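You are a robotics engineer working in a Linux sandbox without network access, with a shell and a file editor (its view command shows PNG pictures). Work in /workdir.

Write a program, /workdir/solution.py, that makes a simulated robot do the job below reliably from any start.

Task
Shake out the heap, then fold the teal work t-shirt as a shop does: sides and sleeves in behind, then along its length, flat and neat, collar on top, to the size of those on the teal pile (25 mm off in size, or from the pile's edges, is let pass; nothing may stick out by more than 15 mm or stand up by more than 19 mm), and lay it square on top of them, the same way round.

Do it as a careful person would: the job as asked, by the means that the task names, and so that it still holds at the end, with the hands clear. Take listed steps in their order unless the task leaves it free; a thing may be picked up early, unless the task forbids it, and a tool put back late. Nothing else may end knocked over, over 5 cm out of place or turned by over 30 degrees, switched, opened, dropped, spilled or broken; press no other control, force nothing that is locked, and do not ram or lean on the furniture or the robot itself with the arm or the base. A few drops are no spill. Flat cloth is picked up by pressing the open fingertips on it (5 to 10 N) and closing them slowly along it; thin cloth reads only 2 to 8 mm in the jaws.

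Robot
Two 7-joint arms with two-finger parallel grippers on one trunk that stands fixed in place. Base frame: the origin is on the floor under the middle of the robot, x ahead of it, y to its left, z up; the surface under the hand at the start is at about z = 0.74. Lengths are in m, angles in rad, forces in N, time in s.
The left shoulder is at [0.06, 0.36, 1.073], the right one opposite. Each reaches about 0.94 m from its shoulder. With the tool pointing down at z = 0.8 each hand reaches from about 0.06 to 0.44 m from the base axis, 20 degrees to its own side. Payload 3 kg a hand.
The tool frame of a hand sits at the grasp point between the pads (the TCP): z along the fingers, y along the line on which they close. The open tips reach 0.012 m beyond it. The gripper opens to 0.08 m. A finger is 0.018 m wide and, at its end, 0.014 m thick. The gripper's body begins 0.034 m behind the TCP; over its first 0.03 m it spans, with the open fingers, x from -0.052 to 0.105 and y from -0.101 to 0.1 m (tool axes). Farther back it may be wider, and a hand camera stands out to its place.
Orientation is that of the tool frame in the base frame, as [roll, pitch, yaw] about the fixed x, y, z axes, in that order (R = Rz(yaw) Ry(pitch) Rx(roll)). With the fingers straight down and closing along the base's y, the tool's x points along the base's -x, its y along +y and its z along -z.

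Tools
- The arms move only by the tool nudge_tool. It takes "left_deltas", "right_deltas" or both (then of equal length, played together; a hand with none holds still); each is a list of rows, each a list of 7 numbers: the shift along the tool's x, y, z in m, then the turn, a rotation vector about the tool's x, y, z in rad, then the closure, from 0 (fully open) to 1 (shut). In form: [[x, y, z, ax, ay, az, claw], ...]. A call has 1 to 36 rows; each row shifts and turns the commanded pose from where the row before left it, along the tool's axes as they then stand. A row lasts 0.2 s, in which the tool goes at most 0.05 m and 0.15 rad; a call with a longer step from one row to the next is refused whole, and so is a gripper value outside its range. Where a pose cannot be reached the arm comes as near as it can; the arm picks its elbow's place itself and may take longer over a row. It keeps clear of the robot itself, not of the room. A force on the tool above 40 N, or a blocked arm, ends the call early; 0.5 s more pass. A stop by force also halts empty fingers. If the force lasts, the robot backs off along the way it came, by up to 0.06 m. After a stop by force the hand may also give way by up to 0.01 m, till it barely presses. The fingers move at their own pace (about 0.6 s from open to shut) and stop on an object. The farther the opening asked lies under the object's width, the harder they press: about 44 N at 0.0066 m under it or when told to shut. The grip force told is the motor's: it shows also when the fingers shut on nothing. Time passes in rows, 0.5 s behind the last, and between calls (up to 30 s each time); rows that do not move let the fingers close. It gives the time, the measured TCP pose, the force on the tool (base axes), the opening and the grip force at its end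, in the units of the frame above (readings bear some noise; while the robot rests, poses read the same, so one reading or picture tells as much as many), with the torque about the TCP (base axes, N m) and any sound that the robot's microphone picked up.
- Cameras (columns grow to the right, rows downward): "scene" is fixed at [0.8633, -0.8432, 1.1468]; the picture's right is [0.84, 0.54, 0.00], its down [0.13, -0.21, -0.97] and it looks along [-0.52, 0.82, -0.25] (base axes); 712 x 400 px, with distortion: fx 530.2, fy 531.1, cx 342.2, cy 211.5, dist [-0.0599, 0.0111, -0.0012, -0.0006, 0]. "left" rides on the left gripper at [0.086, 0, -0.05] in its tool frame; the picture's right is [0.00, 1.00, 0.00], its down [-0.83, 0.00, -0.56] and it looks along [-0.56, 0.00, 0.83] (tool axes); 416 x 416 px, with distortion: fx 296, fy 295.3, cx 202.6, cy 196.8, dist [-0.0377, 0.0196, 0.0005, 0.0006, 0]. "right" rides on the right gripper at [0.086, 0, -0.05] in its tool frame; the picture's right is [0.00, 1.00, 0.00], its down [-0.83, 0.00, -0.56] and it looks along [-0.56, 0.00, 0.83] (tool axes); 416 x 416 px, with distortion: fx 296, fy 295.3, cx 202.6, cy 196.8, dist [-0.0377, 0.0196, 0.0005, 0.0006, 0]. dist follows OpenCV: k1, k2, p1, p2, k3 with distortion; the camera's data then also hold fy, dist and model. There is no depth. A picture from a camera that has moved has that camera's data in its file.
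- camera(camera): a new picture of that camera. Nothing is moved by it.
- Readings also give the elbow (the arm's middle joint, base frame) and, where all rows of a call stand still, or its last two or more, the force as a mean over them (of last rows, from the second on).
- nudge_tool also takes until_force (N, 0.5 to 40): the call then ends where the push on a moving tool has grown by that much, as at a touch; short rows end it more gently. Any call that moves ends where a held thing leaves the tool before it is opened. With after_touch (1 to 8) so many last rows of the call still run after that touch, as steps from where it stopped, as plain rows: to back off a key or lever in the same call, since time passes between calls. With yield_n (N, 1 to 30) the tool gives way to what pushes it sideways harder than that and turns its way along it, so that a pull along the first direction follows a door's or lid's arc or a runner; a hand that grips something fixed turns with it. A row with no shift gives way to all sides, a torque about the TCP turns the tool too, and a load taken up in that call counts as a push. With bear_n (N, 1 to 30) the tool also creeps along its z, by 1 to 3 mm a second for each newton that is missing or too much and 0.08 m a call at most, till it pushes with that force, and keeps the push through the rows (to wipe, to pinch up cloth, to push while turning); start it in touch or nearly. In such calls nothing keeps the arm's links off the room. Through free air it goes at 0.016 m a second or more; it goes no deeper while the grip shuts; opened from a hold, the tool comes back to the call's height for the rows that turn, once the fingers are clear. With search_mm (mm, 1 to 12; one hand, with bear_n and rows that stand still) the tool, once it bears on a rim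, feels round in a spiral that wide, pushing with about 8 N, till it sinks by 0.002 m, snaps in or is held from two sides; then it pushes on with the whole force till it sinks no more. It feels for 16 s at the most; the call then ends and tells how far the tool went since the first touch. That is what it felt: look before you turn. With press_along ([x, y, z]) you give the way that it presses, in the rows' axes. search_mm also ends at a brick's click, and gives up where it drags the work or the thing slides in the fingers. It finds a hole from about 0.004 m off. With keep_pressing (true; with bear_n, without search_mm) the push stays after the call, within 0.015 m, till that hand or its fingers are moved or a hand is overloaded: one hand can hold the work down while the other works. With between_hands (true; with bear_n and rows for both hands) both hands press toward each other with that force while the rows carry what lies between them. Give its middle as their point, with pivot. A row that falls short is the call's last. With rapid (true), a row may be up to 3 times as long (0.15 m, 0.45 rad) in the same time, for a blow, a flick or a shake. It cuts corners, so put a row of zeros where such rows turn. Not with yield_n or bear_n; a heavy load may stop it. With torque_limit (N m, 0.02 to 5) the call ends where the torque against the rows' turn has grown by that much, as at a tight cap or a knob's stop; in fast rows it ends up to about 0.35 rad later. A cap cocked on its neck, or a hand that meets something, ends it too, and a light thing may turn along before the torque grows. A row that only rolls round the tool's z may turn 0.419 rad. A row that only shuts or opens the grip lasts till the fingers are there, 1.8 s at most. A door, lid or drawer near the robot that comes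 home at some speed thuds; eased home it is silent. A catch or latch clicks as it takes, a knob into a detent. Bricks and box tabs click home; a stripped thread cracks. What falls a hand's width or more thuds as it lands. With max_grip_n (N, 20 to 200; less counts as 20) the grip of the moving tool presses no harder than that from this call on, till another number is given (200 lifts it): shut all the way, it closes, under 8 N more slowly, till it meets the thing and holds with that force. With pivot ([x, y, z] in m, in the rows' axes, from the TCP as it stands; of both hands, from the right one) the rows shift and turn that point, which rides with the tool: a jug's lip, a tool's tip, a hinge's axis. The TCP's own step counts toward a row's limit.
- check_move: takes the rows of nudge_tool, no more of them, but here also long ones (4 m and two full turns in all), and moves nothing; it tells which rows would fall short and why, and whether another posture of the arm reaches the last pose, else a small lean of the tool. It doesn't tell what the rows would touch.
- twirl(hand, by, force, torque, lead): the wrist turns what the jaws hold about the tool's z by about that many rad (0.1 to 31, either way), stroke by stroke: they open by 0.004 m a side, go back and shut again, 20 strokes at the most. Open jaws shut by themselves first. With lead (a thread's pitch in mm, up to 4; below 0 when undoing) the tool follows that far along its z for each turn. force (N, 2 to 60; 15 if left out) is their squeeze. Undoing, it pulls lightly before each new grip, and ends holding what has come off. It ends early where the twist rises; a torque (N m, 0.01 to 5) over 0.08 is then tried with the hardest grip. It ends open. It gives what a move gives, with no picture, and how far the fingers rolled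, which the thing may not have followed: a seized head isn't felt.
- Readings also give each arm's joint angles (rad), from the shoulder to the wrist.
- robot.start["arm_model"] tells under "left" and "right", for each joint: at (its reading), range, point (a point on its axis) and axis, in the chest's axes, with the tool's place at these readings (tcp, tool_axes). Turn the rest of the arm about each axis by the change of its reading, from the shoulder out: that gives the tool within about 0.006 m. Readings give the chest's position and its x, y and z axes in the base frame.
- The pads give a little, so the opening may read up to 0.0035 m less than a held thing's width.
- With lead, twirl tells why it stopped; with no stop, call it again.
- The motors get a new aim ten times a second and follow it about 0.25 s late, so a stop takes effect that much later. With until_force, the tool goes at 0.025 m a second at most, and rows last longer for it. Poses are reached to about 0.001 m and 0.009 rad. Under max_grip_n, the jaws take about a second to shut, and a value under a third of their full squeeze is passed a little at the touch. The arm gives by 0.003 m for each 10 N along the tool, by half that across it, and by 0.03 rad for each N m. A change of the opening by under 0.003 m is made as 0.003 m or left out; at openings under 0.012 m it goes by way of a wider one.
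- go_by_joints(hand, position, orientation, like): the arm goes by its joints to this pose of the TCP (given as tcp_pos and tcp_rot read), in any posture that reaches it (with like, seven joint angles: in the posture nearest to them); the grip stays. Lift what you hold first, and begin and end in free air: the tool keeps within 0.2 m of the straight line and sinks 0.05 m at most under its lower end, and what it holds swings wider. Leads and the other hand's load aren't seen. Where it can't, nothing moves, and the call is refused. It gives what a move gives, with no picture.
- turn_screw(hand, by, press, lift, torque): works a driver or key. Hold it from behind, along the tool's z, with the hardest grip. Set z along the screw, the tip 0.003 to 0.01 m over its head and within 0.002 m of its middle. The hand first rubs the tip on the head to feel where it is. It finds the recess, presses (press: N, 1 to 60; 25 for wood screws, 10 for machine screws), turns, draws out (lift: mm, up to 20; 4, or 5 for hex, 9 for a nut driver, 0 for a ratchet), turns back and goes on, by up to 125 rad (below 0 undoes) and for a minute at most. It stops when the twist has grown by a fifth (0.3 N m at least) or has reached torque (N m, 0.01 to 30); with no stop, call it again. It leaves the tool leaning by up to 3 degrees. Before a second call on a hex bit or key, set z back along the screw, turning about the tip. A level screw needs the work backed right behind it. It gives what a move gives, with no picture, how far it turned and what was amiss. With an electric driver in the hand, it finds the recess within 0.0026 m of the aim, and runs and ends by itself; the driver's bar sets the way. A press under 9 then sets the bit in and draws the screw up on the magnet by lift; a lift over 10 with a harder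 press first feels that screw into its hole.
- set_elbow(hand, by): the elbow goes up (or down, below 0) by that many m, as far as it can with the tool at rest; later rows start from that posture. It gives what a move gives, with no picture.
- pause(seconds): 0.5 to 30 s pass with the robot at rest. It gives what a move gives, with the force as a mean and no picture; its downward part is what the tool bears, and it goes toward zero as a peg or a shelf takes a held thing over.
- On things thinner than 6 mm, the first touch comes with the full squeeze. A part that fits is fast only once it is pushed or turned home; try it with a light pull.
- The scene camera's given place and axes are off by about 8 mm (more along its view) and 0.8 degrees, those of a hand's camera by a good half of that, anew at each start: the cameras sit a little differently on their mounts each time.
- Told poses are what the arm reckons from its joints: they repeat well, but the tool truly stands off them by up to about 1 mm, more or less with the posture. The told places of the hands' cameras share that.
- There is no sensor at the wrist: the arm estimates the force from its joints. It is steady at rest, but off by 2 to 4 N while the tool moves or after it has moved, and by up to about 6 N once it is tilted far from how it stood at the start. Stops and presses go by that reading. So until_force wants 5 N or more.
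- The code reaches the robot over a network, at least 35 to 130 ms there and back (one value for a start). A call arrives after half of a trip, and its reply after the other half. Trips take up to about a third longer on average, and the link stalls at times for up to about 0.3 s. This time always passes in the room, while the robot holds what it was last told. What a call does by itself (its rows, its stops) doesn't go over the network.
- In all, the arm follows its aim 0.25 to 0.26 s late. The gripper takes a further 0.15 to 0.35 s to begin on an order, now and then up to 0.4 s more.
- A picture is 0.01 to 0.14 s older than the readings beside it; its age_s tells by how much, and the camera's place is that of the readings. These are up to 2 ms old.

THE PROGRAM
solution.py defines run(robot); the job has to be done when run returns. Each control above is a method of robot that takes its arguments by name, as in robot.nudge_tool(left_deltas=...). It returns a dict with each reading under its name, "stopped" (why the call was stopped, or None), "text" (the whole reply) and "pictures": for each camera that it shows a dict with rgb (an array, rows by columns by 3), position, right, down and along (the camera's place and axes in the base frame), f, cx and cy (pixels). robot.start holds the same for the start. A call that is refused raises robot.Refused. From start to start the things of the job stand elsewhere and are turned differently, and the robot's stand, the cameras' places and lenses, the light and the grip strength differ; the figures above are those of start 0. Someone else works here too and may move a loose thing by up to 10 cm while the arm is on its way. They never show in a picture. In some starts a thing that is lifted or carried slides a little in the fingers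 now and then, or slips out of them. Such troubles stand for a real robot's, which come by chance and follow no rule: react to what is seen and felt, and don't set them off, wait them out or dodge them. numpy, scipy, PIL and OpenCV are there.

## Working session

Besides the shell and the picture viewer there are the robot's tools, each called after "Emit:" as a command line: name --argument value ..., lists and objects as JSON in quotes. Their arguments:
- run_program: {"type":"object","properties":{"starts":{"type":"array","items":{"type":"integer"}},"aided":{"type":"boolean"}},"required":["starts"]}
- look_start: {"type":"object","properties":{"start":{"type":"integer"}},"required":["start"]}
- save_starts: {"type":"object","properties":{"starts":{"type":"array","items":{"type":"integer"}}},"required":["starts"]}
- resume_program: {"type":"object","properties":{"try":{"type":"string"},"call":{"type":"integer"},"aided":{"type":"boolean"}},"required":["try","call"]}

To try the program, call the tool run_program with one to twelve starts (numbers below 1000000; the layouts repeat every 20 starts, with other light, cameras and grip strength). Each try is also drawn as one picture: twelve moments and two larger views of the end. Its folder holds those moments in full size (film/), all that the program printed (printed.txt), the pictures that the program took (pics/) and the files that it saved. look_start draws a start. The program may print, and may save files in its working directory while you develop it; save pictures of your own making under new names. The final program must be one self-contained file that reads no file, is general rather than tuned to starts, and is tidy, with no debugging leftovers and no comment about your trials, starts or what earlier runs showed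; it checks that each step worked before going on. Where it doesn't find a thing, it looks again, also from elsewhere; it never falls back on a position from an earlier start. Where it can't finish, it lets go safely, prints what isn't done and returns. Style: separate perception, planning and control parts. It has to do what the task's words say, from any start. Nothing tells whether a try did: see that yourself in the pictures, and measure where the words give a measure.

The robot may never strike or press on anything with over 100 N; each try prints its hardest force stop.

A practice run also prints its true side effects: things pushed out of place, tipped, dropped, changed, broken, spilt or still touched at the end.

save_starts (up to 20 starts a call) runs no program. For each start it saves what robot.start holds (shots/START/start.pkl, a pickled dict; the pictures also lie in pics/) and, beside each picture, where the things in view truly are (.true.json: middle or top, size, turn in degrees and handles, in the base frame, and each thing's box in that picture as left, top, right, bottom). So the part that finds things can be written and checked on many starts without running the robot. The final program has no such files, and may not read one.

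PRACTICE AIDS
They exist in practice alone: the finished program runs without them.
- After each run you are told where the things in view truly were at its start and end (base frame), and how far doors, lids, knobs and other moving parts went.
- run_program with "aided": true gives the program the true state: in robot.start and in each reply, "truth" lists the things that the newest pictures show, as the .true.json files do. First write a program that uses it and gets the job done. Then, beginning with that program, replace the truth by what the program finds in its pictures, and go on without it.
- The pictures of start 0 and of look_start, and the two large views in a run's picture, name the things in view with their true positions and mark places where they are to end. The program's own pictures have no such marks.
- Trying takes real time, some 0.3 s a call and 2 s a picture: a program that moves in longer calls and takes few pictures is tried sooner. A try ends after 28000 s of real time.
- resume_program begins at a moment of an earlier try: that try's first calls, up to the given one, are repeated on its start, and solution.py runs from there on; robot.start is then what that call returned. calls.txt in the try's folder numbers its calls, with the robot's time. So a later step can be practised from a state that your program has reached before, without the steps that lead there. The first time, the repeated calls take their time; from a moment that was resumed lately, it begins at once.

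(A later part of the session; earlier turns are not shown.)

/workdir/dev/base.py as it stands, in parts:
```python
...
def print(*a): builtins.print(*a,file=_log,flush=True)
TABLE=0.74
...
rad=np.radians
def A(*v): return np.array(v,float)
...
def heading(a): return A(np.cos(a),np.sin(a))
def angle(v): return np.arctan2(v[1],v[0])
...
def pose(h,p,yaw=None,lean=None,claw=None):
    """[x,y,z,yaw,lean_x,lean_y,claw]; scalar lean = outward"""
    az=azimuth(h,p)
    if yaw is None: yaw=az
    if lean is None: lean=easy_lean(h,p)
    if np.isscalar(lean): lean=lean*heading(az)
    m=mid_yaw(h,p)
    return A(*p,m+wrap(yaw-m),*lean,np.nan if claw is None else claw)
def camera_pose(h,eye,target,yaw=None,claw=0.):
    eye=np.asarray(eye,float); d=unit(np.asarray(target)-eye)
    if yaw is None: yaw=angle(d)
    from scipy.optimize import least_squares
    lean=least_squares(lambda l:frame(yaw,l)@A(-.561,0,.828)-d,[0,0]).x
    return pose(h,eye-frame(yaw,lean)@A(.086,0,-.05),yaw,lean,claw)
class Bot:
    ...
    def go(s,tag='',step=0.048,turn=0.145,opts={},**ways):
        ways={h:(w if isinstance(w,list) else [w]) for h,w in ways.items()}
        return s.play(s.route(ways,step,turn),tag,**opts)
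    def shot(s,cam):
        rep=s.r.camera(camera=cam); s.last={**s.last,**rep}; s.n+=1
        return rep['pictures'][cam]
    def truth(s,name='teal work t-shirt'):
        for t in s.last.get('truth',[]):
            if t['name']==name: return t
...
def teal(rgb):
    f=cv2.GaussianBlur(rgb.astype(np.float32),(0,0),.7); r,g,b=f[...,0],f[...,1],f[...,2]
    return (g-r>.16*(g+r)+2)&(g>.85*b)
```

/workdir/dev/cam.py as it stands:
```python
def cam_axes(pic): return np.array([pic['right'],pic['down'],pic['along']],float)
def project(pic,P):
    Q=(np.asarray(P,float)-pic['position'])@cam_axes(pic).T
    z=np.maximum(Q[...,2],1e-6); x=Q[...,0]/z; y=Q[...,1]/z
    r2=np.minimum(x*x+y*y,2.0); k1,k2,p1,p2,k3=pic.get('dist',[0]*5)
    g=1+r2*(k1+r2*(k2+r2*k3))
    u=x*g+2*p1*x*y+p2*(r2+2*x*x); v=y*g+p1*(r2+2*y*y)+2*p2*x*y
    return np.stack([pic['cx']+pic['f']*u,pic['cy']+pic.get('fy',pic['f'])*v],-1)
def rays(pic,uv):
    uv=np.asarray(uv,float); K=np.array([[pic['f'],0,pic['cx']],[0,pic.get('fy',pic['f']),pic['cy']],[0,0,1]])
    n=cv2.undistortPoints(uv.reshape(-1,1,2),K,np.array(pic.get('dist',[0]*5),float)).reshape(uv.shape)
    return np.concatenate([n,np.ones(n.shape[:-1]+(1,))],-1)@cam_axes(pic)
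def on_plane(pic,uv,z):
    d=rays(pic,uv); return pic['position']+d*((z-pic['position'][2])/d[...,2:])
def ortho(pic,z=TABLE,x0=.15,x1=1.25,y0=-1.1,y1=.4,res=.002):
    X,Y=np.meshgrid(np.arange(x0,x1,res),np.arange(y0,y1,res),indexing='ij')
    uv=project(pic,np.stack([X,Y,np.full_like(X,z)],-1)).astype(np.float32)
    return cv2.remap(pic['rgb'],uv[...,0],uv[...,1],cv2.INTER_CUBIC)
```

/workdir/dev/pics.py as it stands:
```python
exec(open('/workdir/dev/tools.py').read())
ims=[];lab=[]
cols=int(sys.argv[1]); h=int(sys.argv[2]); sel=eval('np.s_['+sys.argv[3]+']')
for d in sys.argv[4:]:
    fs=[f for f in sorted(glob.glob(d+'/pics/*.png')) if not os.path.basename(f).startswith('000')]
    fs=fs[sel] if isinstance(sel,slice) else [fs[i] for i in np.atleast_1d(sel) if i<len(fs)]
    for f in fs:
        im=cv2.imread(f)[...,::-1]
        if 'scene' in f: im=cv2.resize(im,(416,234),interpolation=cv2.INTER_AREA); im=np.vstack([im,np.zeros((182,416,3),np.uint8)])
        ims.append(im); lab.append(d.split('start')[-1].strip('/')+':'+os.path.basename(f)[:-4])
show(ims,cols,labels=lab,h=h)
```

View /workdir/dev/v.png

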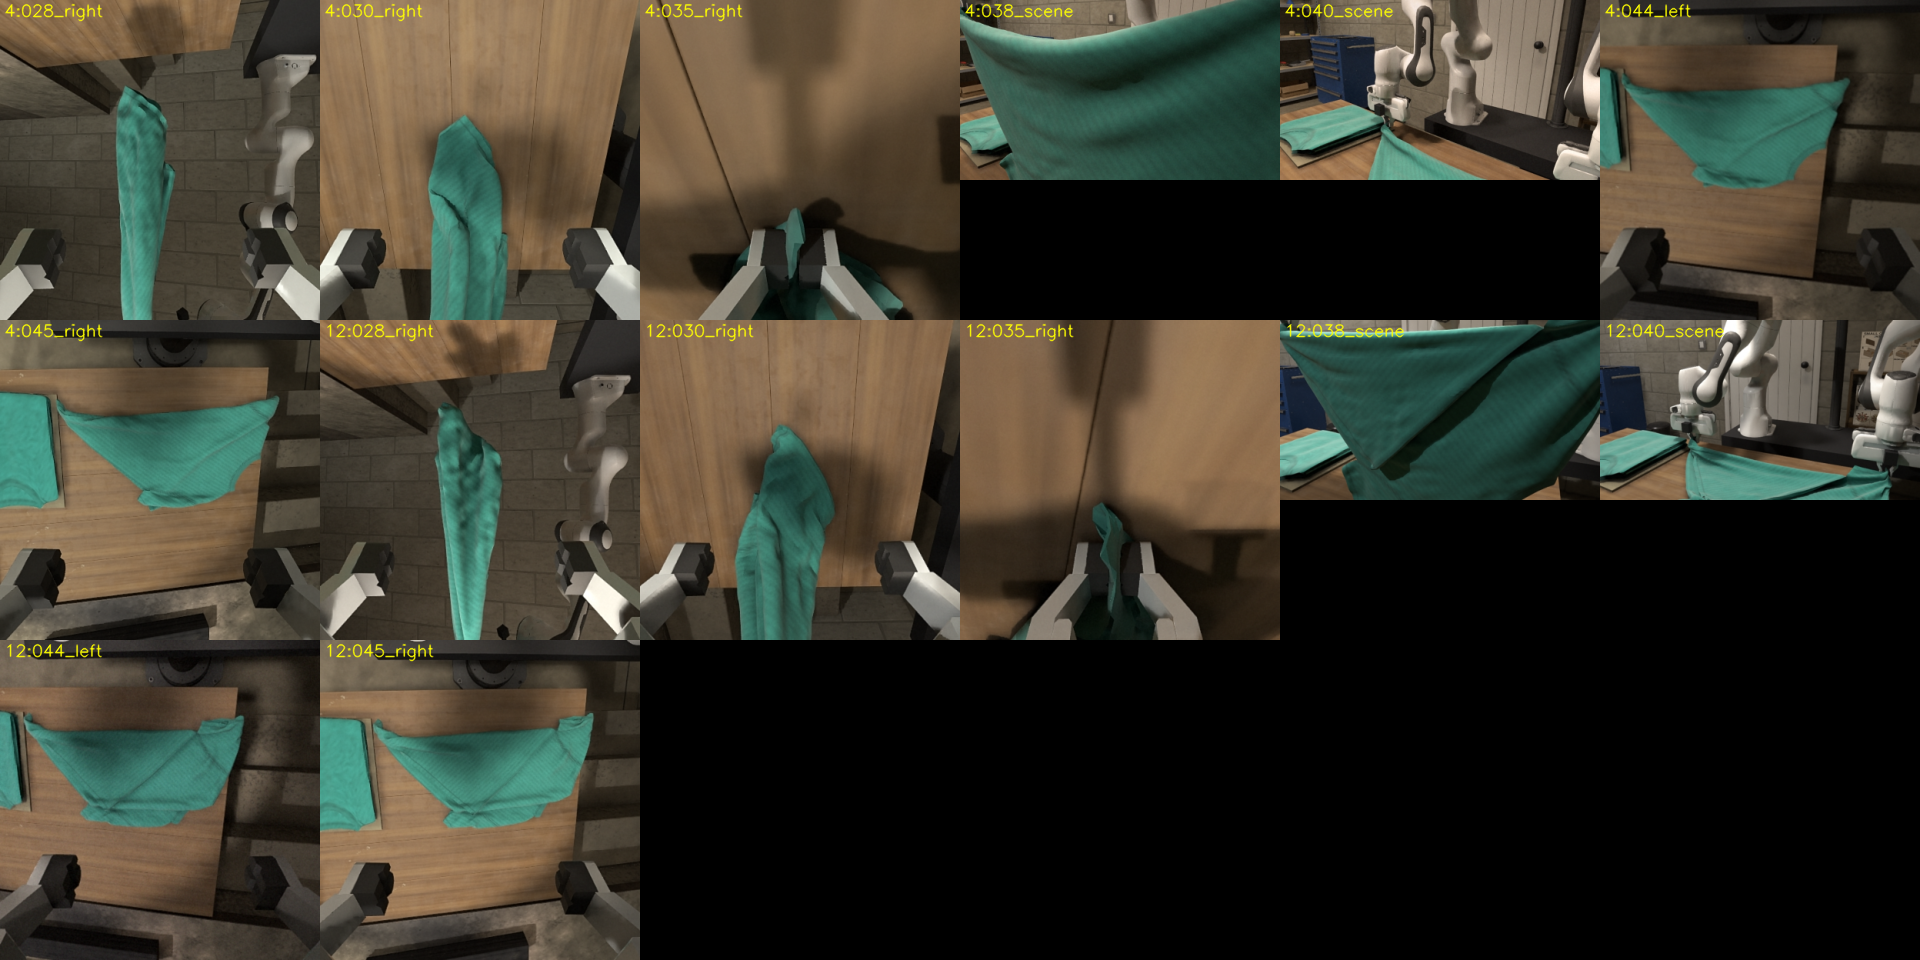

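```bash
cd /workdir; cat > dev/e4.py <<'E'
def push(b,c,u,dist):
    lean=rad(25)*u; yaw=angle(u)+np.pi
    def at(s,z): return pose('right',A(*(c+u*s),z),yaw,lean,0)
    z=TABLE+.018
    b.go('to',right=[at(-.2,.95),at(-.2,z)])
    b.shot('right')
    for k in range(3):
        b.go('push',step=.012,right=at(-.17+dist*(k+1)/3,z))
        b.shot('right'); print([t for t in b.last['truth'] if 'work' not in t['name']])
    b.go('off',right=[at(-.2+dist,z),at(-.2+dist,.95)])
    b.shot('right')
def run(robot):
    b=Bot(robot)
    b.go('look',right=camera_pose('right',A(.36,-.7,1.35),A(.52,-.7,TABLE),yaw=0),left=pose('left',A(.4,.3,1.1)))
    b.shot('right'); t=b.truth('laundry board'); print(t)
    c=A(*t['centre'][:2]); u=-heading(rad(t['yaw']))
    push(b,c,u,.1)
    b.go('look',right=camera_pose('right',A(.36,-.7,1.35),A(.52,-.7,TABLE),yaw=0))
    b.shot('right'); t=b.truth('laundry board'); print(t)
    c=A(*t['centre'][:2]); u=heading(rad(t['yaw']))
    push(b,c,u,.1)
    b.go('look',right=camera_pose('right',A(.36,-.7,1.35),A(.52,-.7,TABLE),yaw=0))
    b.shot('right')
E
cat dev/base.py dev/cam.py dev/e4.py > solution.py
```

```text
(no output)
```

Emit:
run_program --starts '[1]' --aided true

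```text
start 1: the program crashed; ended at 2 s after 2 calls; force stops 0; side effects: none; picture: runs/007_start1/film.png
truly, at the start (base frame, m): teal work t-shirt middle [0.531, -0.265, 0.781], its own corners (two of the hem, then the upper outer ends) [[0.626, -0.253, 0.749], [0.523, -0.287, 0.741], [0.617, -0.158, 0.748], [0.606, -0.33, 0.741]], the middle of its top edge [0.425, -0.231, 0.744], 12% lying open; folded teal t-shirt middle [0.529, -0.747, 0.778], turned -85.0 degrees; folded teal t-shirt middle [0.534, -0.75, 0.758], turned -88.0 degrees; laundry board middle [0.53, -0.752, 0.744], turned -86.0 degrees
truly, at the end (base frame, m): teal work t-shirt middle [0.531, -0.265, 0.781], its own corners (two of the hem, then the upper outer ends) [[0.626, -0.253, 0.749], [0.523, -0.287, 0.741], [0.617, -0.158, 0.748], [0.606, -0.33, 0.741]], the middle of its top edge [0.425, -0.231, 0.744], 12% lying open
Traceback (most recent call last):
  File "solution.py", line 141, in run
    c=A(*t['centre'][:2]); u=-heading(rad(t['yaw']))
         ~^^^^^^^^^^
TypeError: 'NoneType' object is not subscriptable
```

```bash
cd /workdir; cut -c1-170 runs/007_start1/log.txt | grep -v "^    l"; python3 dev/pics.py 7 270 : runs/007_start1
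```

```text
#1 look t=2.3 real=3  
    r p=[0.4239, -0.6998, 1.2744] F=[-0.6, 0.9, -0.1] w=0.08 q=[-0.6, 0.0, -0.1, 1.5, -0.2, 1.9, -0.7]
None
```

View /workdir/dev/v.png

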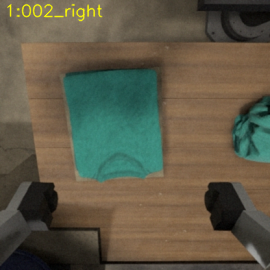

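```bash
cd /workdir; sed -i "s/b.truth('laundry board')/b.truth('folded teal t-shirt')/" dev/e4.py; cat dev/base.py dev/cam.py dev/e4.py > solution.py
```

```text
(no output)
```

Emit:
run_program --starts '[1]' --aided true

```text
start 1: the program crashed; ended at 2 s after 2 calls; force stops 0; side effects: none; picture: runs/008_start1/film.png
truly, at the start (base frame, m): teal work t-shirt middle [0.531, -0.265, 0.781], its own corners (two of the hem, then the upper outer ends) [[0.626, -0.253, 0.749], [0.523, -0.287, 0.741], [0.617, -0.158, 0.748], [0.606, -0.33, 0.741]], the middle of its top edge [0.425, -0.231, 0.744], 12% lying open; folded teal t-shirt middle [0.529, -0.747, 0.778], turned -85.0 degrees; folded teal t-shirt middle [0.534, -0.75, 0.758], turned -88.0 degrees; laundry board middle [0.53, -0.752, 0.744], turned -86.0 degrees
truly, at the end (base frame, m): teal work t-shirt middle [0.531, -0.265, 0.781], its own corners (two of the hem, then the upper outer ends) [[0.626, -0.253, 0.749], [0.523, -0.287, 0.741], [0.617, -0.158, 0.748], [0.606, -0.33, 0.741]], the middle of its top edge [0.425, -0.231, 0.744], 12% lying open
Traceback (most recent call last):
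  File "solution.py", line 141, in run
    c=A(*t['centre'][:2]); u=-heading(rad(t['yaw']))
         ~^^^^^^^^^^
TypeError: 'NoneType' object is not subscriptable
```

```bash
cd /workdir; cut -c1-170 runs/008_start1/log.txt | grep -v "^    l"; python3 dev/pics.py 7 270 : runs/008_start1
```

```text
#1 look t=2.3 real=4  
    r p=[0.4239, -0.6998, 1.2744] F=[-0.6, 0.9, -0.1] w=0.08 q=[-0.6, 0.0, -0.1, 1.5, -0.2, 1.9, -0.7]
None
```

View /workdir/dev/v.png

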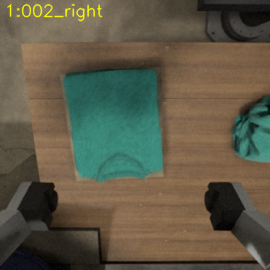

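```bash
cd /workdir; python3 - <<'E'
s=open('dev/e4.py').read()
s=s[:s.index('def run')]+'''def pile(b):
    b.go('look',right=camera_pose('right',A(.36,-.7,1.35),A(.52,-.7,TABLE),yaw=0),left=pose('left',A(.4,.3,1.1)))
    pic=b.shot('right'); print(b.last['truth'])
    m=teal(ortho(pic,.785)); m[:,int((1.1-.45)/.002):]=0
    n,lab,st,_=cv2.connectedComponentsWithStats(m.astype(np.uint8)); k=1+np.argmax(st[1:,4])
    r,c=np.nonzero(lab==k); P=np.c_[.15+r*.002,-1.1+c*.002]
    c,sz,a=cv2.minAreaRect(P.astype(np.float32)); a=(a+45)%90-45; print(c,sz,a)
    return A(*c),rad(a)
def run(robot):
    b=Bot(robot)
    c,a=pile(b)
    push(b,c,heading(a+np.pi/2),.1)
    c,a=pile(b)
    push(b,c,heading(a-np.pi/2),.1)
    c,a=pile(b)
'''
open('dev/e4.py','w').write(s)
E
cat dev/base.py dev/cam.py dev/e4.py > solution.py
```

```text
(no output)
```

Emit:
run_program --starts '[1]' --aided true

```text
start 1: the program ran to its end; ended at 26 s after 26 calls; force stops 10, the hardest at 44 N; side effects: tee pile tipped; tee pile was pushed out of place; tee pile was pushed out of place; tee pile is still touched; tee pile does not stay where it was left; picture: runs/009_start1/film.png
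truly, at the start (base frame, m): teal work t-shirt middle [0.531, -0.265, 0.781], its own corners (two of the hem, then the upper outer ends) [[0.626, -0.253, 0.749], [0.523, -0.287, 0.741], [0.617, -0.158, 0.748], [0.606, -0.33, 0.741]], the middle of its top edge [0.425, -0.231, 0.744], 12% lying open; folded teal t-shirt middle [0.529, -0.747, 0.778], turned -85.0 degrees; folded teal t-shirt middle [0.534, -0.75, 0.758], turned -88.0 degrees; laundry board middle [0.53, -0.752, 0.744], turned -86.0 degrees
truly, at the end (base frame, m): teal work t-shirt middle [0.531, -0.265, 0.781], its own corners (two of the hem, then the upper outer ends) [[0.626, -0.253, 0.749], [0.523, -0.287, 0.741], [0.617, -0.158, 0.748], [0.606, -0.33, 0.741]], the middle of its top edge [0.425, -0.231, 0.744], 12% lying open; folded teal t-shirt middle [0.277, -0.697, 1.307], turned 7.0 degrees; folded teal t-shirt middle [0.254, -0.692, 1.272], turned 164.0 degrees
```

```bash
cd /workdir; cut -c1-170 runs/009_start1/log.txt | grep -v "^    l"; python3 dev/pics.py 7 270 : runs/009_start1
```

```text
#1 look t=2.4 real=3  
    r p=[0.4247, -0.6997, 1.2742] F=[0.0, 1.3, 0.8] w=0.08 q=[-0.6, 0.0, -0.1, 1.5, -0.2, 1.9, -0.7]
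[{'name': 'teal work t-shirt', 'centre': [0.531, -0.265, 0.781], 'corners': [[0.631, -0.329, 0.748], [0.606, -0.136, 0.749], [0.428, -0.195, 0.749], [0.466, -0.35, 0.798]
(0.5107294321060181, -0.750024676322937) (0.35200294852256775, 0.27794477343559265) 5.194436073303223
#3 to t=5.5 real=9  
    r p=[0.5154, -0.9151, 0.9943] F=[-0.4, -0.9, -0.1] w=0.08 q=[-0.9, 1.1, -0.2, 0.5, 0.3, 1.9, 0.3]
    SHORT right 0.239 
#5 push t=10.2 real=16 stopped in row 20 (right hand): the force on the tool passed its limit at 40 N (the readings are from after the stop); the commanded pose is now th
    r p=[0.5238, -0.8932, 0.7931] F=[-0.2, -1.3, 3.3] w=0.0799 q=[-0.8, 1.2, -0.2, 0.9, 0.4, 1.5, 0.4]
clock: 10.2
left_tcp_pos: [0.4, 0.3002, 1.1003]
left_tcp_rot: [3.14, -0.002, 2.967]
left_contact_force: [0.0, 1.5, -0.2]
left_wrist_torque: [-0.06, -0.12, 0.08]
left_gripper_width: 0.08
left_grip_force: 0.0
left_joint angles: [0.469, -0.686, -0.255, 2.609, -0.173, 1.21, 0.157]
left_elbow: [-0.054, 0.4409, 1.3681]
right_tcp_pos: [0.5238, -0.8932, 0.7931]
right_tcp_rot: [3.122, -0.436, 1.695]
right_
    SHORT right 0.036 
[{'name': 'folded teal t-shirt', 'centre': [0.534, -0.75, 0.758], 'size': [0.286, 0.372, 0.02], 'yaw': -88.0, 'tilt': 0, 'foot_top_z': [0.745, 0.771]}, {'name': 'folded t
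#7 push t=12.0 real=22 stopped in row 5 (right hand): the force on the tool passed its limit at 44 N (the readings are from after the stop); the commanded pose is now the
    r p=[0.5246, -0.8699, 0.7857] F=[-0.8, -1.7, -1.1] w=0.08 q=[-0.8, 1.1, -0.2, 1.1, 0.4, 1.3, 0.4]
clock: 12.0
left_tcp_pos: [0.4, 0.3001, 1.1004]
left_tcp_rot: [3.14, -0.002, 2.967]
left_contact_force: [-0.1, 0.4, 0.8]
left_wrist_torque: [-0.07, -0.11, 0.17]
left_gripper_width: 0.08
left_grip_force: 0.0
left_joint angles: [0.468, -0.686, -0.255, 2.609, -0.173, 1.21, 0.157]
left_elbow: [-0.054, 0.4409, 1.3681]
right_tcp_pos: [0.5246, -0.8699, 0.7857]
right_tcp_rot: [3.122, -0.419, 1.679]
right_
    SHORT right 0.033 
[{'name': 'laundry board', 'centre': [0.53, -0.752, 0.744], 'size': [0.31, 0.37, 0.009], 'yaw': -86.0, 'tilt': 0, 'foot_top_z': [0.74, 0.749]}, {'name': 'folded teal t-sh
#9 push t=13.0 real=26 stopped in row 2 (right hand): the force on the tool passed its limit at 40 N (the readings are from after the stop); the commanded pose is now the
    r p=[0.5223, -0.8703, 0.7878] F=[1.0, -10.7, -6.1] w=0.08 q=[-0.8, 1.1, -0.2, 1.1, 0.4, 1.4, 0.4]
clock: 13.0
left_tcp_pos: [0.3998, 0.2995, 1.1004]
left_tcp_rot: [3.14, -0.004, 2.967]
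left_contact_force: [-2.2, 0.0, 1.7]
left_wrist_torque: [0.0, -0.24, -0.05]
left_gripper_width: 0.08
left_grip_force: 0.0
left_joint angles: [0.469, -0.686, -0.253, 2.609, -0.173, 1.21, 0.157]
left_elbow: [-0.054, 0.4409, 1.3681]
right_tcp_pos: [0.5223, -0.8703, 0.7878]
right_tcp_rot: [3.136, -0.452, 1.674]
righ
    SHORT right 0.059 
[{'name': 'folded teal t-shirt', 'centre': [0.511, -0.733, 0.843], 'size': [0.286, 0.372, 0.02], 'yaw': -76.0, 'tilt': 21, 'foot_top_z': [0.771, 0.914]}, {'name': 'laundr
#11 off t=15.5 real=34 stopped in row 2 (right hand): the force on the tool passed its limit at 40 N (the readings are from after the stop); the commanded pose is now the
    r p=[0.5188, -0.8651, 0.794] F=[-4.8, 2.8, 11.5] w=0.08 q=[-0.8, 1.1, -0.2, 1.0, 0.4, 1.5, 0.4]
clock: 15.5
left_tcp_pos: [0.3999, 0.2999, 1.1003]
left_tcp_rot: [3.14, -0.002, 2.967]
left_contact_force: [-1.3, 1.9, -0.1]
left_wrist_torque: [-0.17, -0.07, -0.01]
left_gripper_width: 0.08
left_grip_force: 0.0
left_joint angles: [0.468, -0.686, -0.255, 2.609, -0.173, 1.21, 0.157]
left_elbow: [-0.054, 0.4409, 1.3681]
right_tcp_pos: [0.5188, -0.8651, 0.794]
right_tcp_rot: [-3.119, -0.525, 1.665]
r
    SHORT right 0.157 
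#13 look t=16.9 real=39 stopped in row 4 (right hand): the force on the tool passed its limit at 40 N (the readings are from after the stop); the commanded pose is now th
    r p=[0.5043, -0.828, 0.8794] F=[-0.3, -6.2, 10.2] w=0.08 q=[-0.7, 0.7, -0.2, 1.5, 0.3, 1.3, 0.2]
clock: 16.9
left_tcp_pos: [0.3998, 0.2996, 1.1006]
left_tcp_rot: [3.14, -0.002, 2.967]
left_contact_force: [-2.5, -0.3, 1.9]
left_wrist_torque: [-0.06, -0.33, 0.05]
left_gripper_width: 0.08
left_grip_force: 0.0
left_joint angles: [0.468, -0.686, -0.255, 2.609, -0.173, 1.21, 0.157]
left_elbow: [-0.054, 0.4409, 1.3681]
right_tcp_pos: [0.5043, -0.828, 0.8794]
right_tcp_rot: [3.101, -0.37, 1.974]
righ
    SHORT right 0.423 
[{'name': 'teal work t-shirt', 'centre': [0.531, -0.265, 0.781], 'corners': [[0.631, -0.329, 0.748], [0.606, -0.136, 0.749], [0.428, -0.195, 0.749], [0.466, -0.35, 0.798]
(0.4971896708011627, -0.7897758483886719) (0.28020793199539185, 0.19065697491168976) 23.198591232299805
#15 to t=17.7 real=42 stopped in row 1 (right hand): the force on the tool passed its limit at 40 N (the readings are from after the stop); the commanded pose is now the 
    r p=[0.5023, -0.8263, 0.8817] F=[-0.2, 4.3, -18.4] w=0.08 q=[-0.7, 0.7, -0.2, 1.4, 0.3, 1.4, 0.2]
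clock: 17.7
left_tcp_pos: [0.3997, 0.3, 1.1002]
left_tcp_rot: [3.14, -0.004, 2.967]
left_contact_force: [-1.6, 2.3, 1.1]
left_wrist_torque: [-0.22, -0.22, -0.01]
left_gripper_width: 0.08
left_grip_force: 0.1
left_joint angles: [0.468, -0.686, -0.253, 2.609, -0.173, 1.21, 0.157]
left_elbow: [-0.054, 0.4409, 1.3681]
right_tcp_pos: [0.5023, -0.8263, 0.8817]
right_tcp_rot: [3.109, -0.4, 1.972]
right_c
    SHORT right 0.266 
#17 push t=19.9 real=48 stopped in row 8 (right hand): the force on the tool passed its limit at 40 N (the readings are from after the stop); the commanded pose is now th
    r p=[0.4867, -0.786, 0.8548] F=[-5.5, -2.5, 1.6] w=0.08 q=[-0.7, 0.5, -0.1, 1.9, 0.2, 0.9, -0.5]
clock: 19.9
left_tcp_pos: [0.3998, 0.2996, 1.1003]
left_tcp_rot: [3.14, -0.004, 2.967]
left_contact_force: [-1.4, 0.5, -0.7]
left_wrist_torque: [-0.08, -0.24, 0.04]
left_gripper_width: 0.08
left_grip_force: 0.1
left_joint angles: [0.468, -0.686, -0.253, 2.609, -0.173, 1.21, 0.157]
left_elbow: [-0.054, 0.4409, 1.3681]
right_tcp_pos: [0.4867, -0.786, 0.8548]
right_tcp_rot: [2.986, -0.133, 2.768]
rig
    SHORT right 0.162 
[{'name': 'laundry board', 'centre': [0.524, -0.722, 0.744], 'size': [0.31, 0.37, 0.009], 'yaw': -88.0, 'tilt': 0, 'foot_top_z': [0.74, 0.749]}, {'name': 'folded teal t-s
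#19 push t=21.1 real=53 stopped in row 3 (right hand): the force on the tool passed its limit at 40 N (the readings are from after the stop); the commanded pose is now th
    r p=[0.4815, -0.7824, 0.8521] F=[-5.6, -2.4, 1.9] w=0.08 q=[-0.7, 0.5, -0.1, 1.9, 0.1, 0.9, -0.6]
clock: 21.1
left_tcp_pos: [0.3998, 0.2995, 1.1003]
left_tcp_rot: [3.14, -0.004, 2.967]
left_contact_force: [-2.3, -0.7, -0.1]
left_wrist_torque: [0.03, -0.29, -0.1]
left_gripper_width: 0.08
left_grip_force: 0.0
left_joint angles: [0.468, -0.686, -0.253, 2.609, -0.173, 1.21, 0.157]
left_elbow: [-0.054, 0.4409, 1.3681]
right_tcp_pos: [0.4815, -0.7824, 0.8521]
right_tcp_rot: [3.03, -0.124, 2.897]
rig
    SHORT right 0.131 
[{'name': 'laundry board', 'centre': [0.525, -0.722, 0.744], 'size': [0.31, 0.37, 0.009], 'yaw': -88.0, 'tilt': 0, 'foot_top_z': [0.74, 0.749]}, {'name': 'folded teal t-s
#21 push t=22.1 real=57 stopped in row 2 (right hand): the force on the tool passed its limit at 40 N (the readings are from after the stop); the commanded pose is now th
    r p=[0.4808, -0.7823, 0.8534] F=[-2.4, -6.4, 3.2] w=0.0799 q=[-0.7, 0.5, -0.1, 1.9, 0.1, 0.8, -0.7]
clock: 22.1
left_tcp_pos: [0.4, 0.2998, 1.1003]
left_tcp_rot: [3.14, -0.004, 2.967]
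left_contact_force: [-2.1, -0.5, -0.1]
left_wrist_torque: [0.11, -0.23, -0.08]
left_gripper_width: 0.08
left_grip_force: 0.2
left_joint angles: [0.468, -0.686, -0.253, 2.609, -0.173, 1.21, 0.157]
left_elbow: [-0.054, 0.4409, 1.3681]
right_tcp_pos: [0.4808, -0.7823, 0.8534]
right_tcp_rot: [3.056, -0.098, 2.967]
righ
    SHORT right 0.112 
[{'name': 'laundry board', 'centre': [0.526, -0.722, 0.744], 'size': [0.31, 0.37, 0.009], 'yaw': -88.0, 'tilt': 0, 'foot_top_z': [0.74, 0.749]}, {'name': 'folded teal t-s
#23 off t=23.6 real=62 stopped in row 4 (right hand): the force on the tool passed its limit at 40 N (the readings are from after the stop); the commanded pose is now the
    r p=[0.4763, -0.7728, 0.8441] F=[-2.2, -0.1, -1.2] w=0.08 q=[-0.7, 0.5, -0.1, 2.0, -0.1, 0.7, -0.8]
clock: 23.6
left_tcp_pos: [0.3996, 0.2996, 1.1005]
left_tcp_rot: [3.14, -0.002, 2.967]
left_contact_force: [-3.3, -1.3, 0.5]
left_wrist_torque: [0.14, -0.38, 0.07]
left_gripper_width: 0.08
left_grip_force: 0.0
left_joint angles: [0.468, -0.686, -0.253, 2.609, -0.173, 1.21, 0.157]
left_elbow: [-0.054, 0.4409, 1.3681]
right_tcp_pos: [0.4763, -0.7728, 0.8441]
right_tcp_rot: [3.135, -0.106, -3.026]
ri
    SHORT right 0.131 
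#25 look t=26.3 real=70  
    r p=[0.4214, -0.7028, 1.273] F=[-6.5, -0.3, -16.7] w=0.08 q=[-0.6, -0.0, -0.1, 1.5, -0.2, 1.9, -0.7]
[{'name': 'teal work t-shirt', 'centre': [0.531, -0.265, 0.781], 'corners': [[0.631, -0.329, 0.748], [0.606, -0.136, 0.749], [0.428, -0.195, 0.749], [0.466, -0.35, 0.798]
(0.4939999282360077, -0.7759999632835388) (0.6479998826980591, 0.6479998826980591) 0.0
```

View /workdir/dev/v.png

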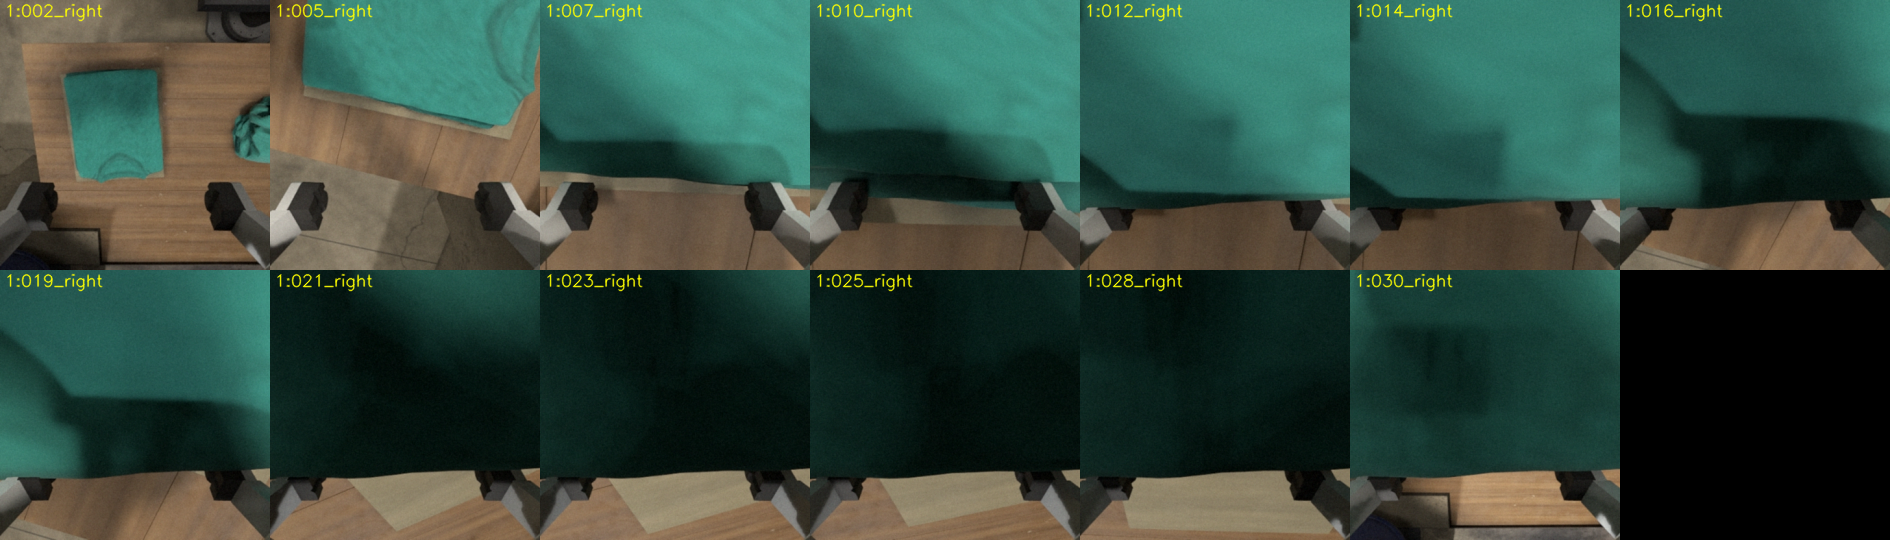

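```bash
cd /workdir; cat > dev/base.py <<'E'
import time, pickle, builtins
import numpy as np, cv2
from scipy.optimize import least_squares
from scipy.spatial.transform import Rotation as Rot

_log=open('log.txt','w')
def print(*a): builtins.print(*a,file=_log,flush=True)
np.set_printoptions(precision=3,suppress=True,linewidth=200)
TABLE=0.74
HANDS=('left','right')
SHOULDER={'left':np.array([.06,.36,1.073]),'right':np.array([.06,-.36,1.073])}
SIDE={'left':1,'right':-1}
OTHER={'left':'right','right':'left'}
DOWN=np.diag([-1.,1,-1])
rad=np.radians
class Trouble(Exception): pass
def A(*v): return np.array(v,float)
def norm(v): return float(np.linalg.norm(v))
def unit(v): v=np.asarray(v,float); return v/max(norm(v),1e-9)
def heading(a): return A(np.cos(a),np.sin(a))
def angle(v): return np.arctan2(v[1],v[0])
def perp(v): return A(-v[1],v[0])
def wrap(a): return (a+np.pi)%(2*np.pi)-np.pi
def azimuth(h,p): return angle(np.asarray(p)[:2]-SHOULDER[h][:2])
def frame(yaw,lean): return (Rot.from_rotvec([lean[1],-lean[0],0])*Rot.from_rotvec([0,0,yaw])).as_matrix()@DOWN
def mid_yaw(h,p): return azimuth(h,p)-SIDE[h]*np.pi/4
def span(h,p,lean):
    z=frame(0,lean)[:,2]; f=np.asarray(p)-.21*z-SHOULDER[h]; a=f@z
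    return np.hypot(a,norm(f-a*z)-.088)
def easy_lean(h,p,way=None,most=90,limit=.68):
    way=heading(azimuth(h,p)) if way is None else way
    t=rad(np.arange(0,most+1.,2)); d=np.array([span(h,p,k*way) for k in t])
    return t[np.argmax(d<=max(limit,d.min()+.004))]*way
def pose(h,p,yaw=None,lean=None,claw=None):
    az=azimuth(h,p)
    if yaw is None: yaw=az
    if lean is None: lean=easy_lean(h,p)
    if np.isscalar(lean): lean=lean*heading(az)
    m=mid_yaw(h,p)
    return A(*p,m+wrap(yaw-m),*lean,np.nan if claw is None else claw)
def camera_pose(h,eye,target,yaw=None,claw=0.):
    eye=np.asarray(eye,float); d=unit(np.asarray(target)-eye)
    if yaw is None: yaw=angle(d)
    lean=least_squares(lambda l:frame(yaw,l)@A(-.561,0,.828)-d,[0,0]).x
    return pose(h,eye-frame(yaw,lean)@A(.086,0,-.05),yaw,lean,claw)
def shifted(w,dx=0,dy=0,dz=0,claw=None):
    w=w+A(dx,dy,dz,0,0,0,0)
    if claw is not None: w[6]=claw
    return w
class Bot:
    def __init__(s,robot):
        s.r=robot; s.last=dict(robot.start); s.n=0; s.t0=time.time()
        s.claw={h:(1.0 if s.last[h+'_gripper_width']<0.02 else float(np.clip(round(1-s.last[h+'_gripper_width']/0.08,2),0,1))) for h in HANDS}
        s.rng=np.random.default_rng(int(robot.start['pictures'][next(iter(robot.start['pictures']))]['rgb'].sum()))
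    def pos(s,h): return np.array(s.last[h+'_tcp_pos'],float)
    def rot(s,h): return Rot.from_euler('xyz',s.last[h+'_tcp_rot']).as_matrix()
    def width(s,h): return s.last[h+'_gripper_width']
    def here(s,h):
        R=s.rot(h); z=R[:,2]; lean=unit(z[:2])*np.arccos(np.clip(-z[2],-1,1))
        Y=frame(0,lean); yaw=np.arctan2(-R[:,0]@Y[:,1],R[:,0]@Y[:,0])
        q=s.last[h+'_joint angles']; guess=azimuth(h,s.pos(h))+SIDE[h]*q[6]
        return A(*s.pos(h),guess+wrap(yaw-guess),*lean,np.nan)
    def note(s,rep,tag=''):
        s.last={**s.last,**rep}; s.n+=1
        L=s.last
        print(f'#{s.n}',tag,'t=%.1f real=%.0f'%(L['clock'],time.time()-s.t0),rep.get('stopped') or '',*[f"\n    {h[0]} p={s.pos(h)} F={L[h+'_contact_force']} w={L[h+'_gripper_width']} q={np.round(L[h+'_joint angles'],1).tolist()}" for h in HANDS])
        return rep
    def rows(s,h,path,lim=1):
        p,R=s.pos(h),s.rot(h); rows=[]
        for w in path:
            d=R.T@(w[:3]-p); t=Rot.from_matrix(R.T@frame(w[3],w[4:6])).as_rotvec()
            d*=min(1,0.0499*lim/max(norm(d),1e-9)); t*=min(1,0.1499*lim/max(norm(t),1e-9))
            rows.append([*map(float,d),*map(float,t),float(np.clip(w[6],0,1))])
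            p=p+R@d; R=R@Rot.from_rotvec(t).as_matrix()
        return rows
    def play(s,paths,tag='',slack=.03,**kw):
        n=max(len(p) for p in paths.values()); lim=3 if kw.get('rapid') else 1
        paths={h:list(p)+[p[-1]]*(n-len(p)) for h,p in paths.items()}
        for i in range(0,n,36):
            a={h+'_deltas':s.rows(h,p[i:i+36],lim) for h,p in paths.items()}
            for h in paths: s.claw[h]=a[h+'_deltas'][-1][6]
            rep=s.note(s.r.nudge_tool(**a,**kw),tag)
            if not rep['text'].startswith('clock'): print('    TEXT',rep['text'].split('clock:')[0])
            if rep.get('stopped') and 'until_force' not in kw: raise Trouble(tag+': '+rep['stopped'])
        for h,path in paths.items():
            e=norm(s.pos(h)-path[-1][:3])
            if e>.007 and 'bear_n' not in kw and 'until_force' not in kw:
                print('    SHORT',h,round(e,3),path[-1])
                if e>slack: raise Trouble(tag+': short')
        return rep
    def route(s,ways,step=0.048,turn=0.145):
        cur={h:shifted(s.here(h),claw=s.claw[h]) for h in ways}
        out={h:[] for h in ways}
        for k in range(max(len(w) for w in ways.values())):
            tg={}; n=1
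            for h in ways:
                w=ways[h][min(k,len(ways[h])-1)]; tg[h]=np.where(np.isnan(w),cur[h],w); d=tg[h]-cur[h]
                a,c=cur[h],tg[h]
                turned=sum(Rot.from_matrix(frame(*(lambda u:(u[3],u[4:6]))(a+d*j/4)).T@frame(*(lambda u:(u[3],u[4:6]))(a+d*(j+1)/4))).magnitude() for j in range(4))
                n=max(n,int(np.ceil(norm(d[:3])/step)),int(np.ceil(turned/turn)))
            for h in ways:
                out[h]+=[cur[h]+(tg[h]-cur[h])*i/n for i in range(1,n+1)]
            cur=tg
        return out
    def go(s,tag='',step=0.048,turn=0.14,opts={},slack=.03,**ways):
        ways={h:(w if isinstance(w,list) else [w]) for h,w in ways.items()}
        return s.play(s.route(ways,step,turn),tag,slack,**opts)
    def shot(s,cam,tag=''):
        rep=s.r.camera(camera=cam); s.last={**s.last,**rep}; s.n+=1
        pic=rep['pictures'][cam]
        if cam in HANDS: pic['tcp']=s.pos(cam); pic['tool']=s.rot(cam); pic['hand']=cam
        pickle.dump({**pic,'truth':rep.get('truth')},open(f'p{s.n:03d}_{tag}_{cam}.pkl','wb'))
        return pic
    def truth(s,name='teal work t-shirt'):
        for t in s.last.get('truth',[]):
            if t['name']==name: return t
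def teal(rgb):
    f=cv2.GaussianBlur(rgb.astype(np.float32),(0,0),.7); r,g,b=f[...,0],f[...,1],f[...,2]
    return (g-r>.16*(g+r)+2)&(g>.85*b)
E
cat > dev/e4.py <<'E'
def push(b,c,u,dist,lean):
    lean=rad(lean)*u; yaw=angle(u)+np.pi
    def at(s,z): return pose('right',A(*(c+u*s),z),yaw,lean,0)
    z=TABLE+.0165
    print(span('right',at(-.195,z)[:3],lean))
    b.go('to',right=[at(-.195,.9),at(-.195,.83)],slack=.008)
    b.go('down',right=at(-.195,z),slack=.008)
    b.shot('right')
    for k in range(2):
        b.go('push',step=.012,right=at(-.17+dist*(k+1)/2,z),slack=.01)
        b.shot('right'); print([t for t in b.last['truth'] if 'work' not in t['name']])
    b.go('off',right=[at(-.2+dist,z),at(-.2+dist,.9)])
    b.shot('right'); print([t for t in b.last['truth'] if 'work' not in t['name']])
def topdrag(b,c,u,dist):
    w=pose('right',A(*c,.81),0,0,0)
    b.go('to',right=[shifted(w,dz=.1),w],slack=.008)
    b.note(b.r.nudge_tool(right_deltas=[[0,0,0,0,0,0,0]]*4,bear_n=15),'press')
    w=b.here('right')
    b.go('drag',right=shifted(w,*(u*dist)),step=.012,opts=dict(bear_n=15))
    b.go('off',right=shifted(b.here('right'),dz=.15))
    b.shot('right'); print([t for t in b.last['truth'] if 'work' not in t['name']])
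def pile(b):
    b.go('look',right=camera_pose('right',A(.36,-.7,1.35),A(.52,-.7,TABLE),yaw=0),left=pose('left',A(.4,.3,1.1)))
    pic=b.shot('right','pile')
    m=teal(ortho(pic,.785)); m[:,int((1.1-.41)/.002):]=0
    n,lab,st,_=cv2.connectedComponentsWithStats(m.astype(np.uint8)); k=1+np.argmax(st[1:,4])
    r,c=np.nonzero(lab==k); P=np.c_[.15+r*.002,-1.1+c*.002]
    c,sz,a=cv2.minAreaRect(P.astype(np.float32)); a=(a+45)%90-45; print('pile',c,sz,a)
    return A(*c)+heading(rad(a))*.01,rad(a)
def calib(b):
    for k,(e,t,yaw) in enumerate([((.36,.22,1.4),(.55,.12),0),((.5,.3,1.25),(.52,.1),-70),((.62,.2,1.2),(.5,.2),-160),((.35,.16,1.15),(.5,.2),40)]):
        b.go('cal',**{h:camera_pose(h,A(e[0],-.1+SIDE[h]*e[1],e[2]),A(t[0],-.1+SIDE[h]*t[1],TABLE),yaw=rad(yaw)*SIDE[h]) for h in HANDS})
        for h in HANDS: b.shot(h,'cal')
def run(robot):
    b=Bot(robot)
    try:
        calib(b)
        print(robot.check_move(right_deltas=[[-.6,0,0,0,0,0,0]]))
        c,a=pile(b)
        if b.rng.random()<.6: push(b,c,heading(a+np.pi/2),.08,8)
        else: topdrag(b,c,heading(a+np.pi/2),.08)
        c,a=pile(b)
        push(b,c,heading(a-np.pi/2),.08,28)
        c,a=pile(b)
    except Trouble as e: print('TROUBLE',e); builtins.print(e)
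E
cat dev/base.py dev/cam.py dev/e4.py > solution.py
```

```text
(no output)
```

Emit:
run_program --starts '[0,1,9,11,18]' --aided true

```text
start 0: the program ran to its end; ended at 23 s after 18 calls; force stops 1, the hardest at 40 N; side effects: tee pile is still touched; picture: runs/010_start0/film.png
truly, at the start (base frame, m): teal work t-shirt middle [0.519, -0.235, 0.781], its own corners (two of the hem, then the upper outer ends) [[0.424, -0.248, 0.749], [0.527, -0.213, 0.741], [0.433, -0.342, 0.748], [0.444, -0.171, 0.741]], the middle of its top edge [0.625, -0.269, 0.744], 12% lying open; folded teal t-shirt middle [0.501, -0.737, 0.778], turned -94.0 degrees; folded teal t-shirt middle [0.506, -0.751, 0.758], turned -97.0 degrees; laundry board middle [0.501, -0.743, 0.744], turned -95.0 degrees
truly, at the end (base frame, m): teal work t-shirt middle [0.519, -0.235, 0.781], its own corners (two of the hem, then the upper outer ends) [[0.424, -0.248, 0.749], [0.527, -0.213, 0.741], [0.433, -0.342, 0.748], [0.444, -0.171, 0.741]], the middle of its top edge [0.625, -0.269, 0.744], 12% lying open; folded teal t-shirt middle [0.501, -0.737, 0.777], turned -94.0 degrees
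drag: stopped in row 3 (right hand): the force on the tool passed its limit at 40 N (the readings are from after the stop); the commanded pose is now the measured one

start 1: the program ran to its end; ended at 38 s after 30 calls; force stops 1, the hardest at 40 N; side effects: tee board was pushed out of place; tee board is still touched; picture: runs/010_start1/film.png
truly, at the start (base frame, m): teal work t-shirt middle [0.531, -0.265, 0.781], its own corners (two of the hem, then the upper outer ends) [[0.626, -0.253, 0.749], [0.523, -0.287, 0.741], [0.617, -0.158, 0.748], [0.606, -0.33, 0.741]], the middle of its top edge [0.425, -0.231, 0.744], 12% lying open; folded teal t-shirt middle [0.529, -0.747, 0.778], turned -85.0 degrees; folded teal t-shirt middle [0.534, -0.75, 0.758], turned -88.0 degrees; laundry board middle [0.53, -0.752, 0.744], turned -86.0 degrees
truly, at the end (base frame, m): teal work t-shirt middle [0.531, -0.265, 0.781], its own corners (two of the hem, then the upper outer ends) [[0.626, -0.253, 0.749], [0.523, -0.287, 0.741], [0.617, -0.158, 0.748], [0.606, -0.33, 0.741]], the middle of its top edge [0.425, -0.231, 0.744], 12% lying open; folded teal t-shirt middle [0.522, -0.667, 0.778], turned -83.0 degrees; laundry board middle [0.523, -0.672, 0.744], turned -85.0 degrees
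push: stopped in row 5 (right hand): the force on the tool passed its limit at 40 N (the readings are from after the stop); the commanded pose is now the measured one

start 9: the program ran to its end; ended at 42 s after 37 calls; force stops 0; side effects: none; picture: runs/010_start9/film.png
truly, at the start (base frame, m): teal work t-shirt middle [0.531, -0.265, 0.781], its own corners (two of the hem, then the upper outer ends) [[0.626, -0.252, 0.749], [0.523, -0.287, 0.741], [0.617, -0.158, 0.748], [0.606, -0.329, 0.741]], the middle of its top edge [0.425, -0.231, 0.744], 12% lying open; folded teal t-shirt middle [0.506, -0.747, 0.778], turned -85.0 degrees; folded teal t-shirt middle [0.511, -0.749, 0.758], turned -87.0 degrees; laundry board middle [0.506, -0.753, 0.744], turned -86.0 degrees
truly, at the end (base frame, m): teal work t-shirt middle [0.531, -0.265, 0.781], its own corners (two of the hem, then the upper outer ends) [[0.626, -0.252, 0.749], [0.523, -0.287, 0.741], [0.617, -0.158, 0.748], [0.606, -0.329, 0.741]], the middle of its top edge [0.425, -0.231, 0.744], 12% lying open

start 11: the program ran to its end; ended at 43 s after 37 calls; force stops 0; side effects: none; picture: runs/010_start11/film.png
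truly, at the start (base frame, m): teal work t-shirt middle [0.519, -0.235, 0.781], its own corners (two of the hem, then the upper outer ends) [[0.424, -0.248, 0.749], [0.527, -0.213, 0.741], [0.433, -0.342, 0.748], [0.444, -0.171, 0.741]], the middle of its top edge [0.625, -0.269, 0.744], 12% lying open; folded teal t-shirt middle [0.489, -0.74, 0.778], turned -83.0 degrees; folded teal t-shirt middle [0.494, -0.74, 0.758], turned -86.0 degrees; laundry board middle [0.49, -0.745, 0.744], turned -84.0 degrees
truly, at the end (base frame, m): teal work t-shirt middle [0.519, -0.235, 0.781], its own corners (two of the hem, then the upper outer ends) [[0.424, -0.248, 0.749], [0.527, -0.213, 0.741], [0.433, -0.342, 0.748], [0.444, -0.171, 0.741]], the middle of its top edge [0.625, -0.269, 0.744], 12% lying open

start 18: the program ran to its end; ended at 35 s after 30 calls; force stops 1, the hardest at 40 N; side effects: tee board was pushed out of place; picture: runs/010_start18/film.png
truly, at the start (base frame, m): teal work t-shirt middle [0.531, -0.265, 0.781], its own corners (two of the hem, then the upper outer ends) [[0.626, -0.252, 0.749], [0.523, -0.287, 0.741], [0.617, -0.158, 0.748], [0.606, -0.329, 0.741]], the middle of its top edge [0.425, -0.231, 0.744], 12% lying open; folded teal t-shirt middle [0.469, -0.703, 0.778], turned -87.0 degrees; folded teal t-shirt middle [0.474, -0.708, 0.758], turned -90.0 degrees; laundry board middle [0.47, -0.708, 0.744], turned -89.0 degrees
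truly, at the end (base frame, m): teal work t-shirt middle [0.531, -0.265, 0.781], its own corners (two of the hem, then the upper outer ends) [[0.626, -0.252, 0.749], [0.523, -0.287, 0.741], [0.617, -0.158, 0.748], [0.606, -0.329, 0.741]], the middle of its top edge [0.425, -0.231, 0.744], 12% lying open; folded teal t-shirt middle [0.47, -0.62, 0.778], turned -89.0 degrees; laundry board middle [0.47, -0.626, 0.744], turned -90.0 degrees; folded teal t-shirt middle [0.476, -0.627, 0.758], turned -91.0 degrees
push: stopped in row 5 (right hand): the force on the tool passed its limit at 40 N (the readings are from after the stop); the commanded pose is now the measured one
```

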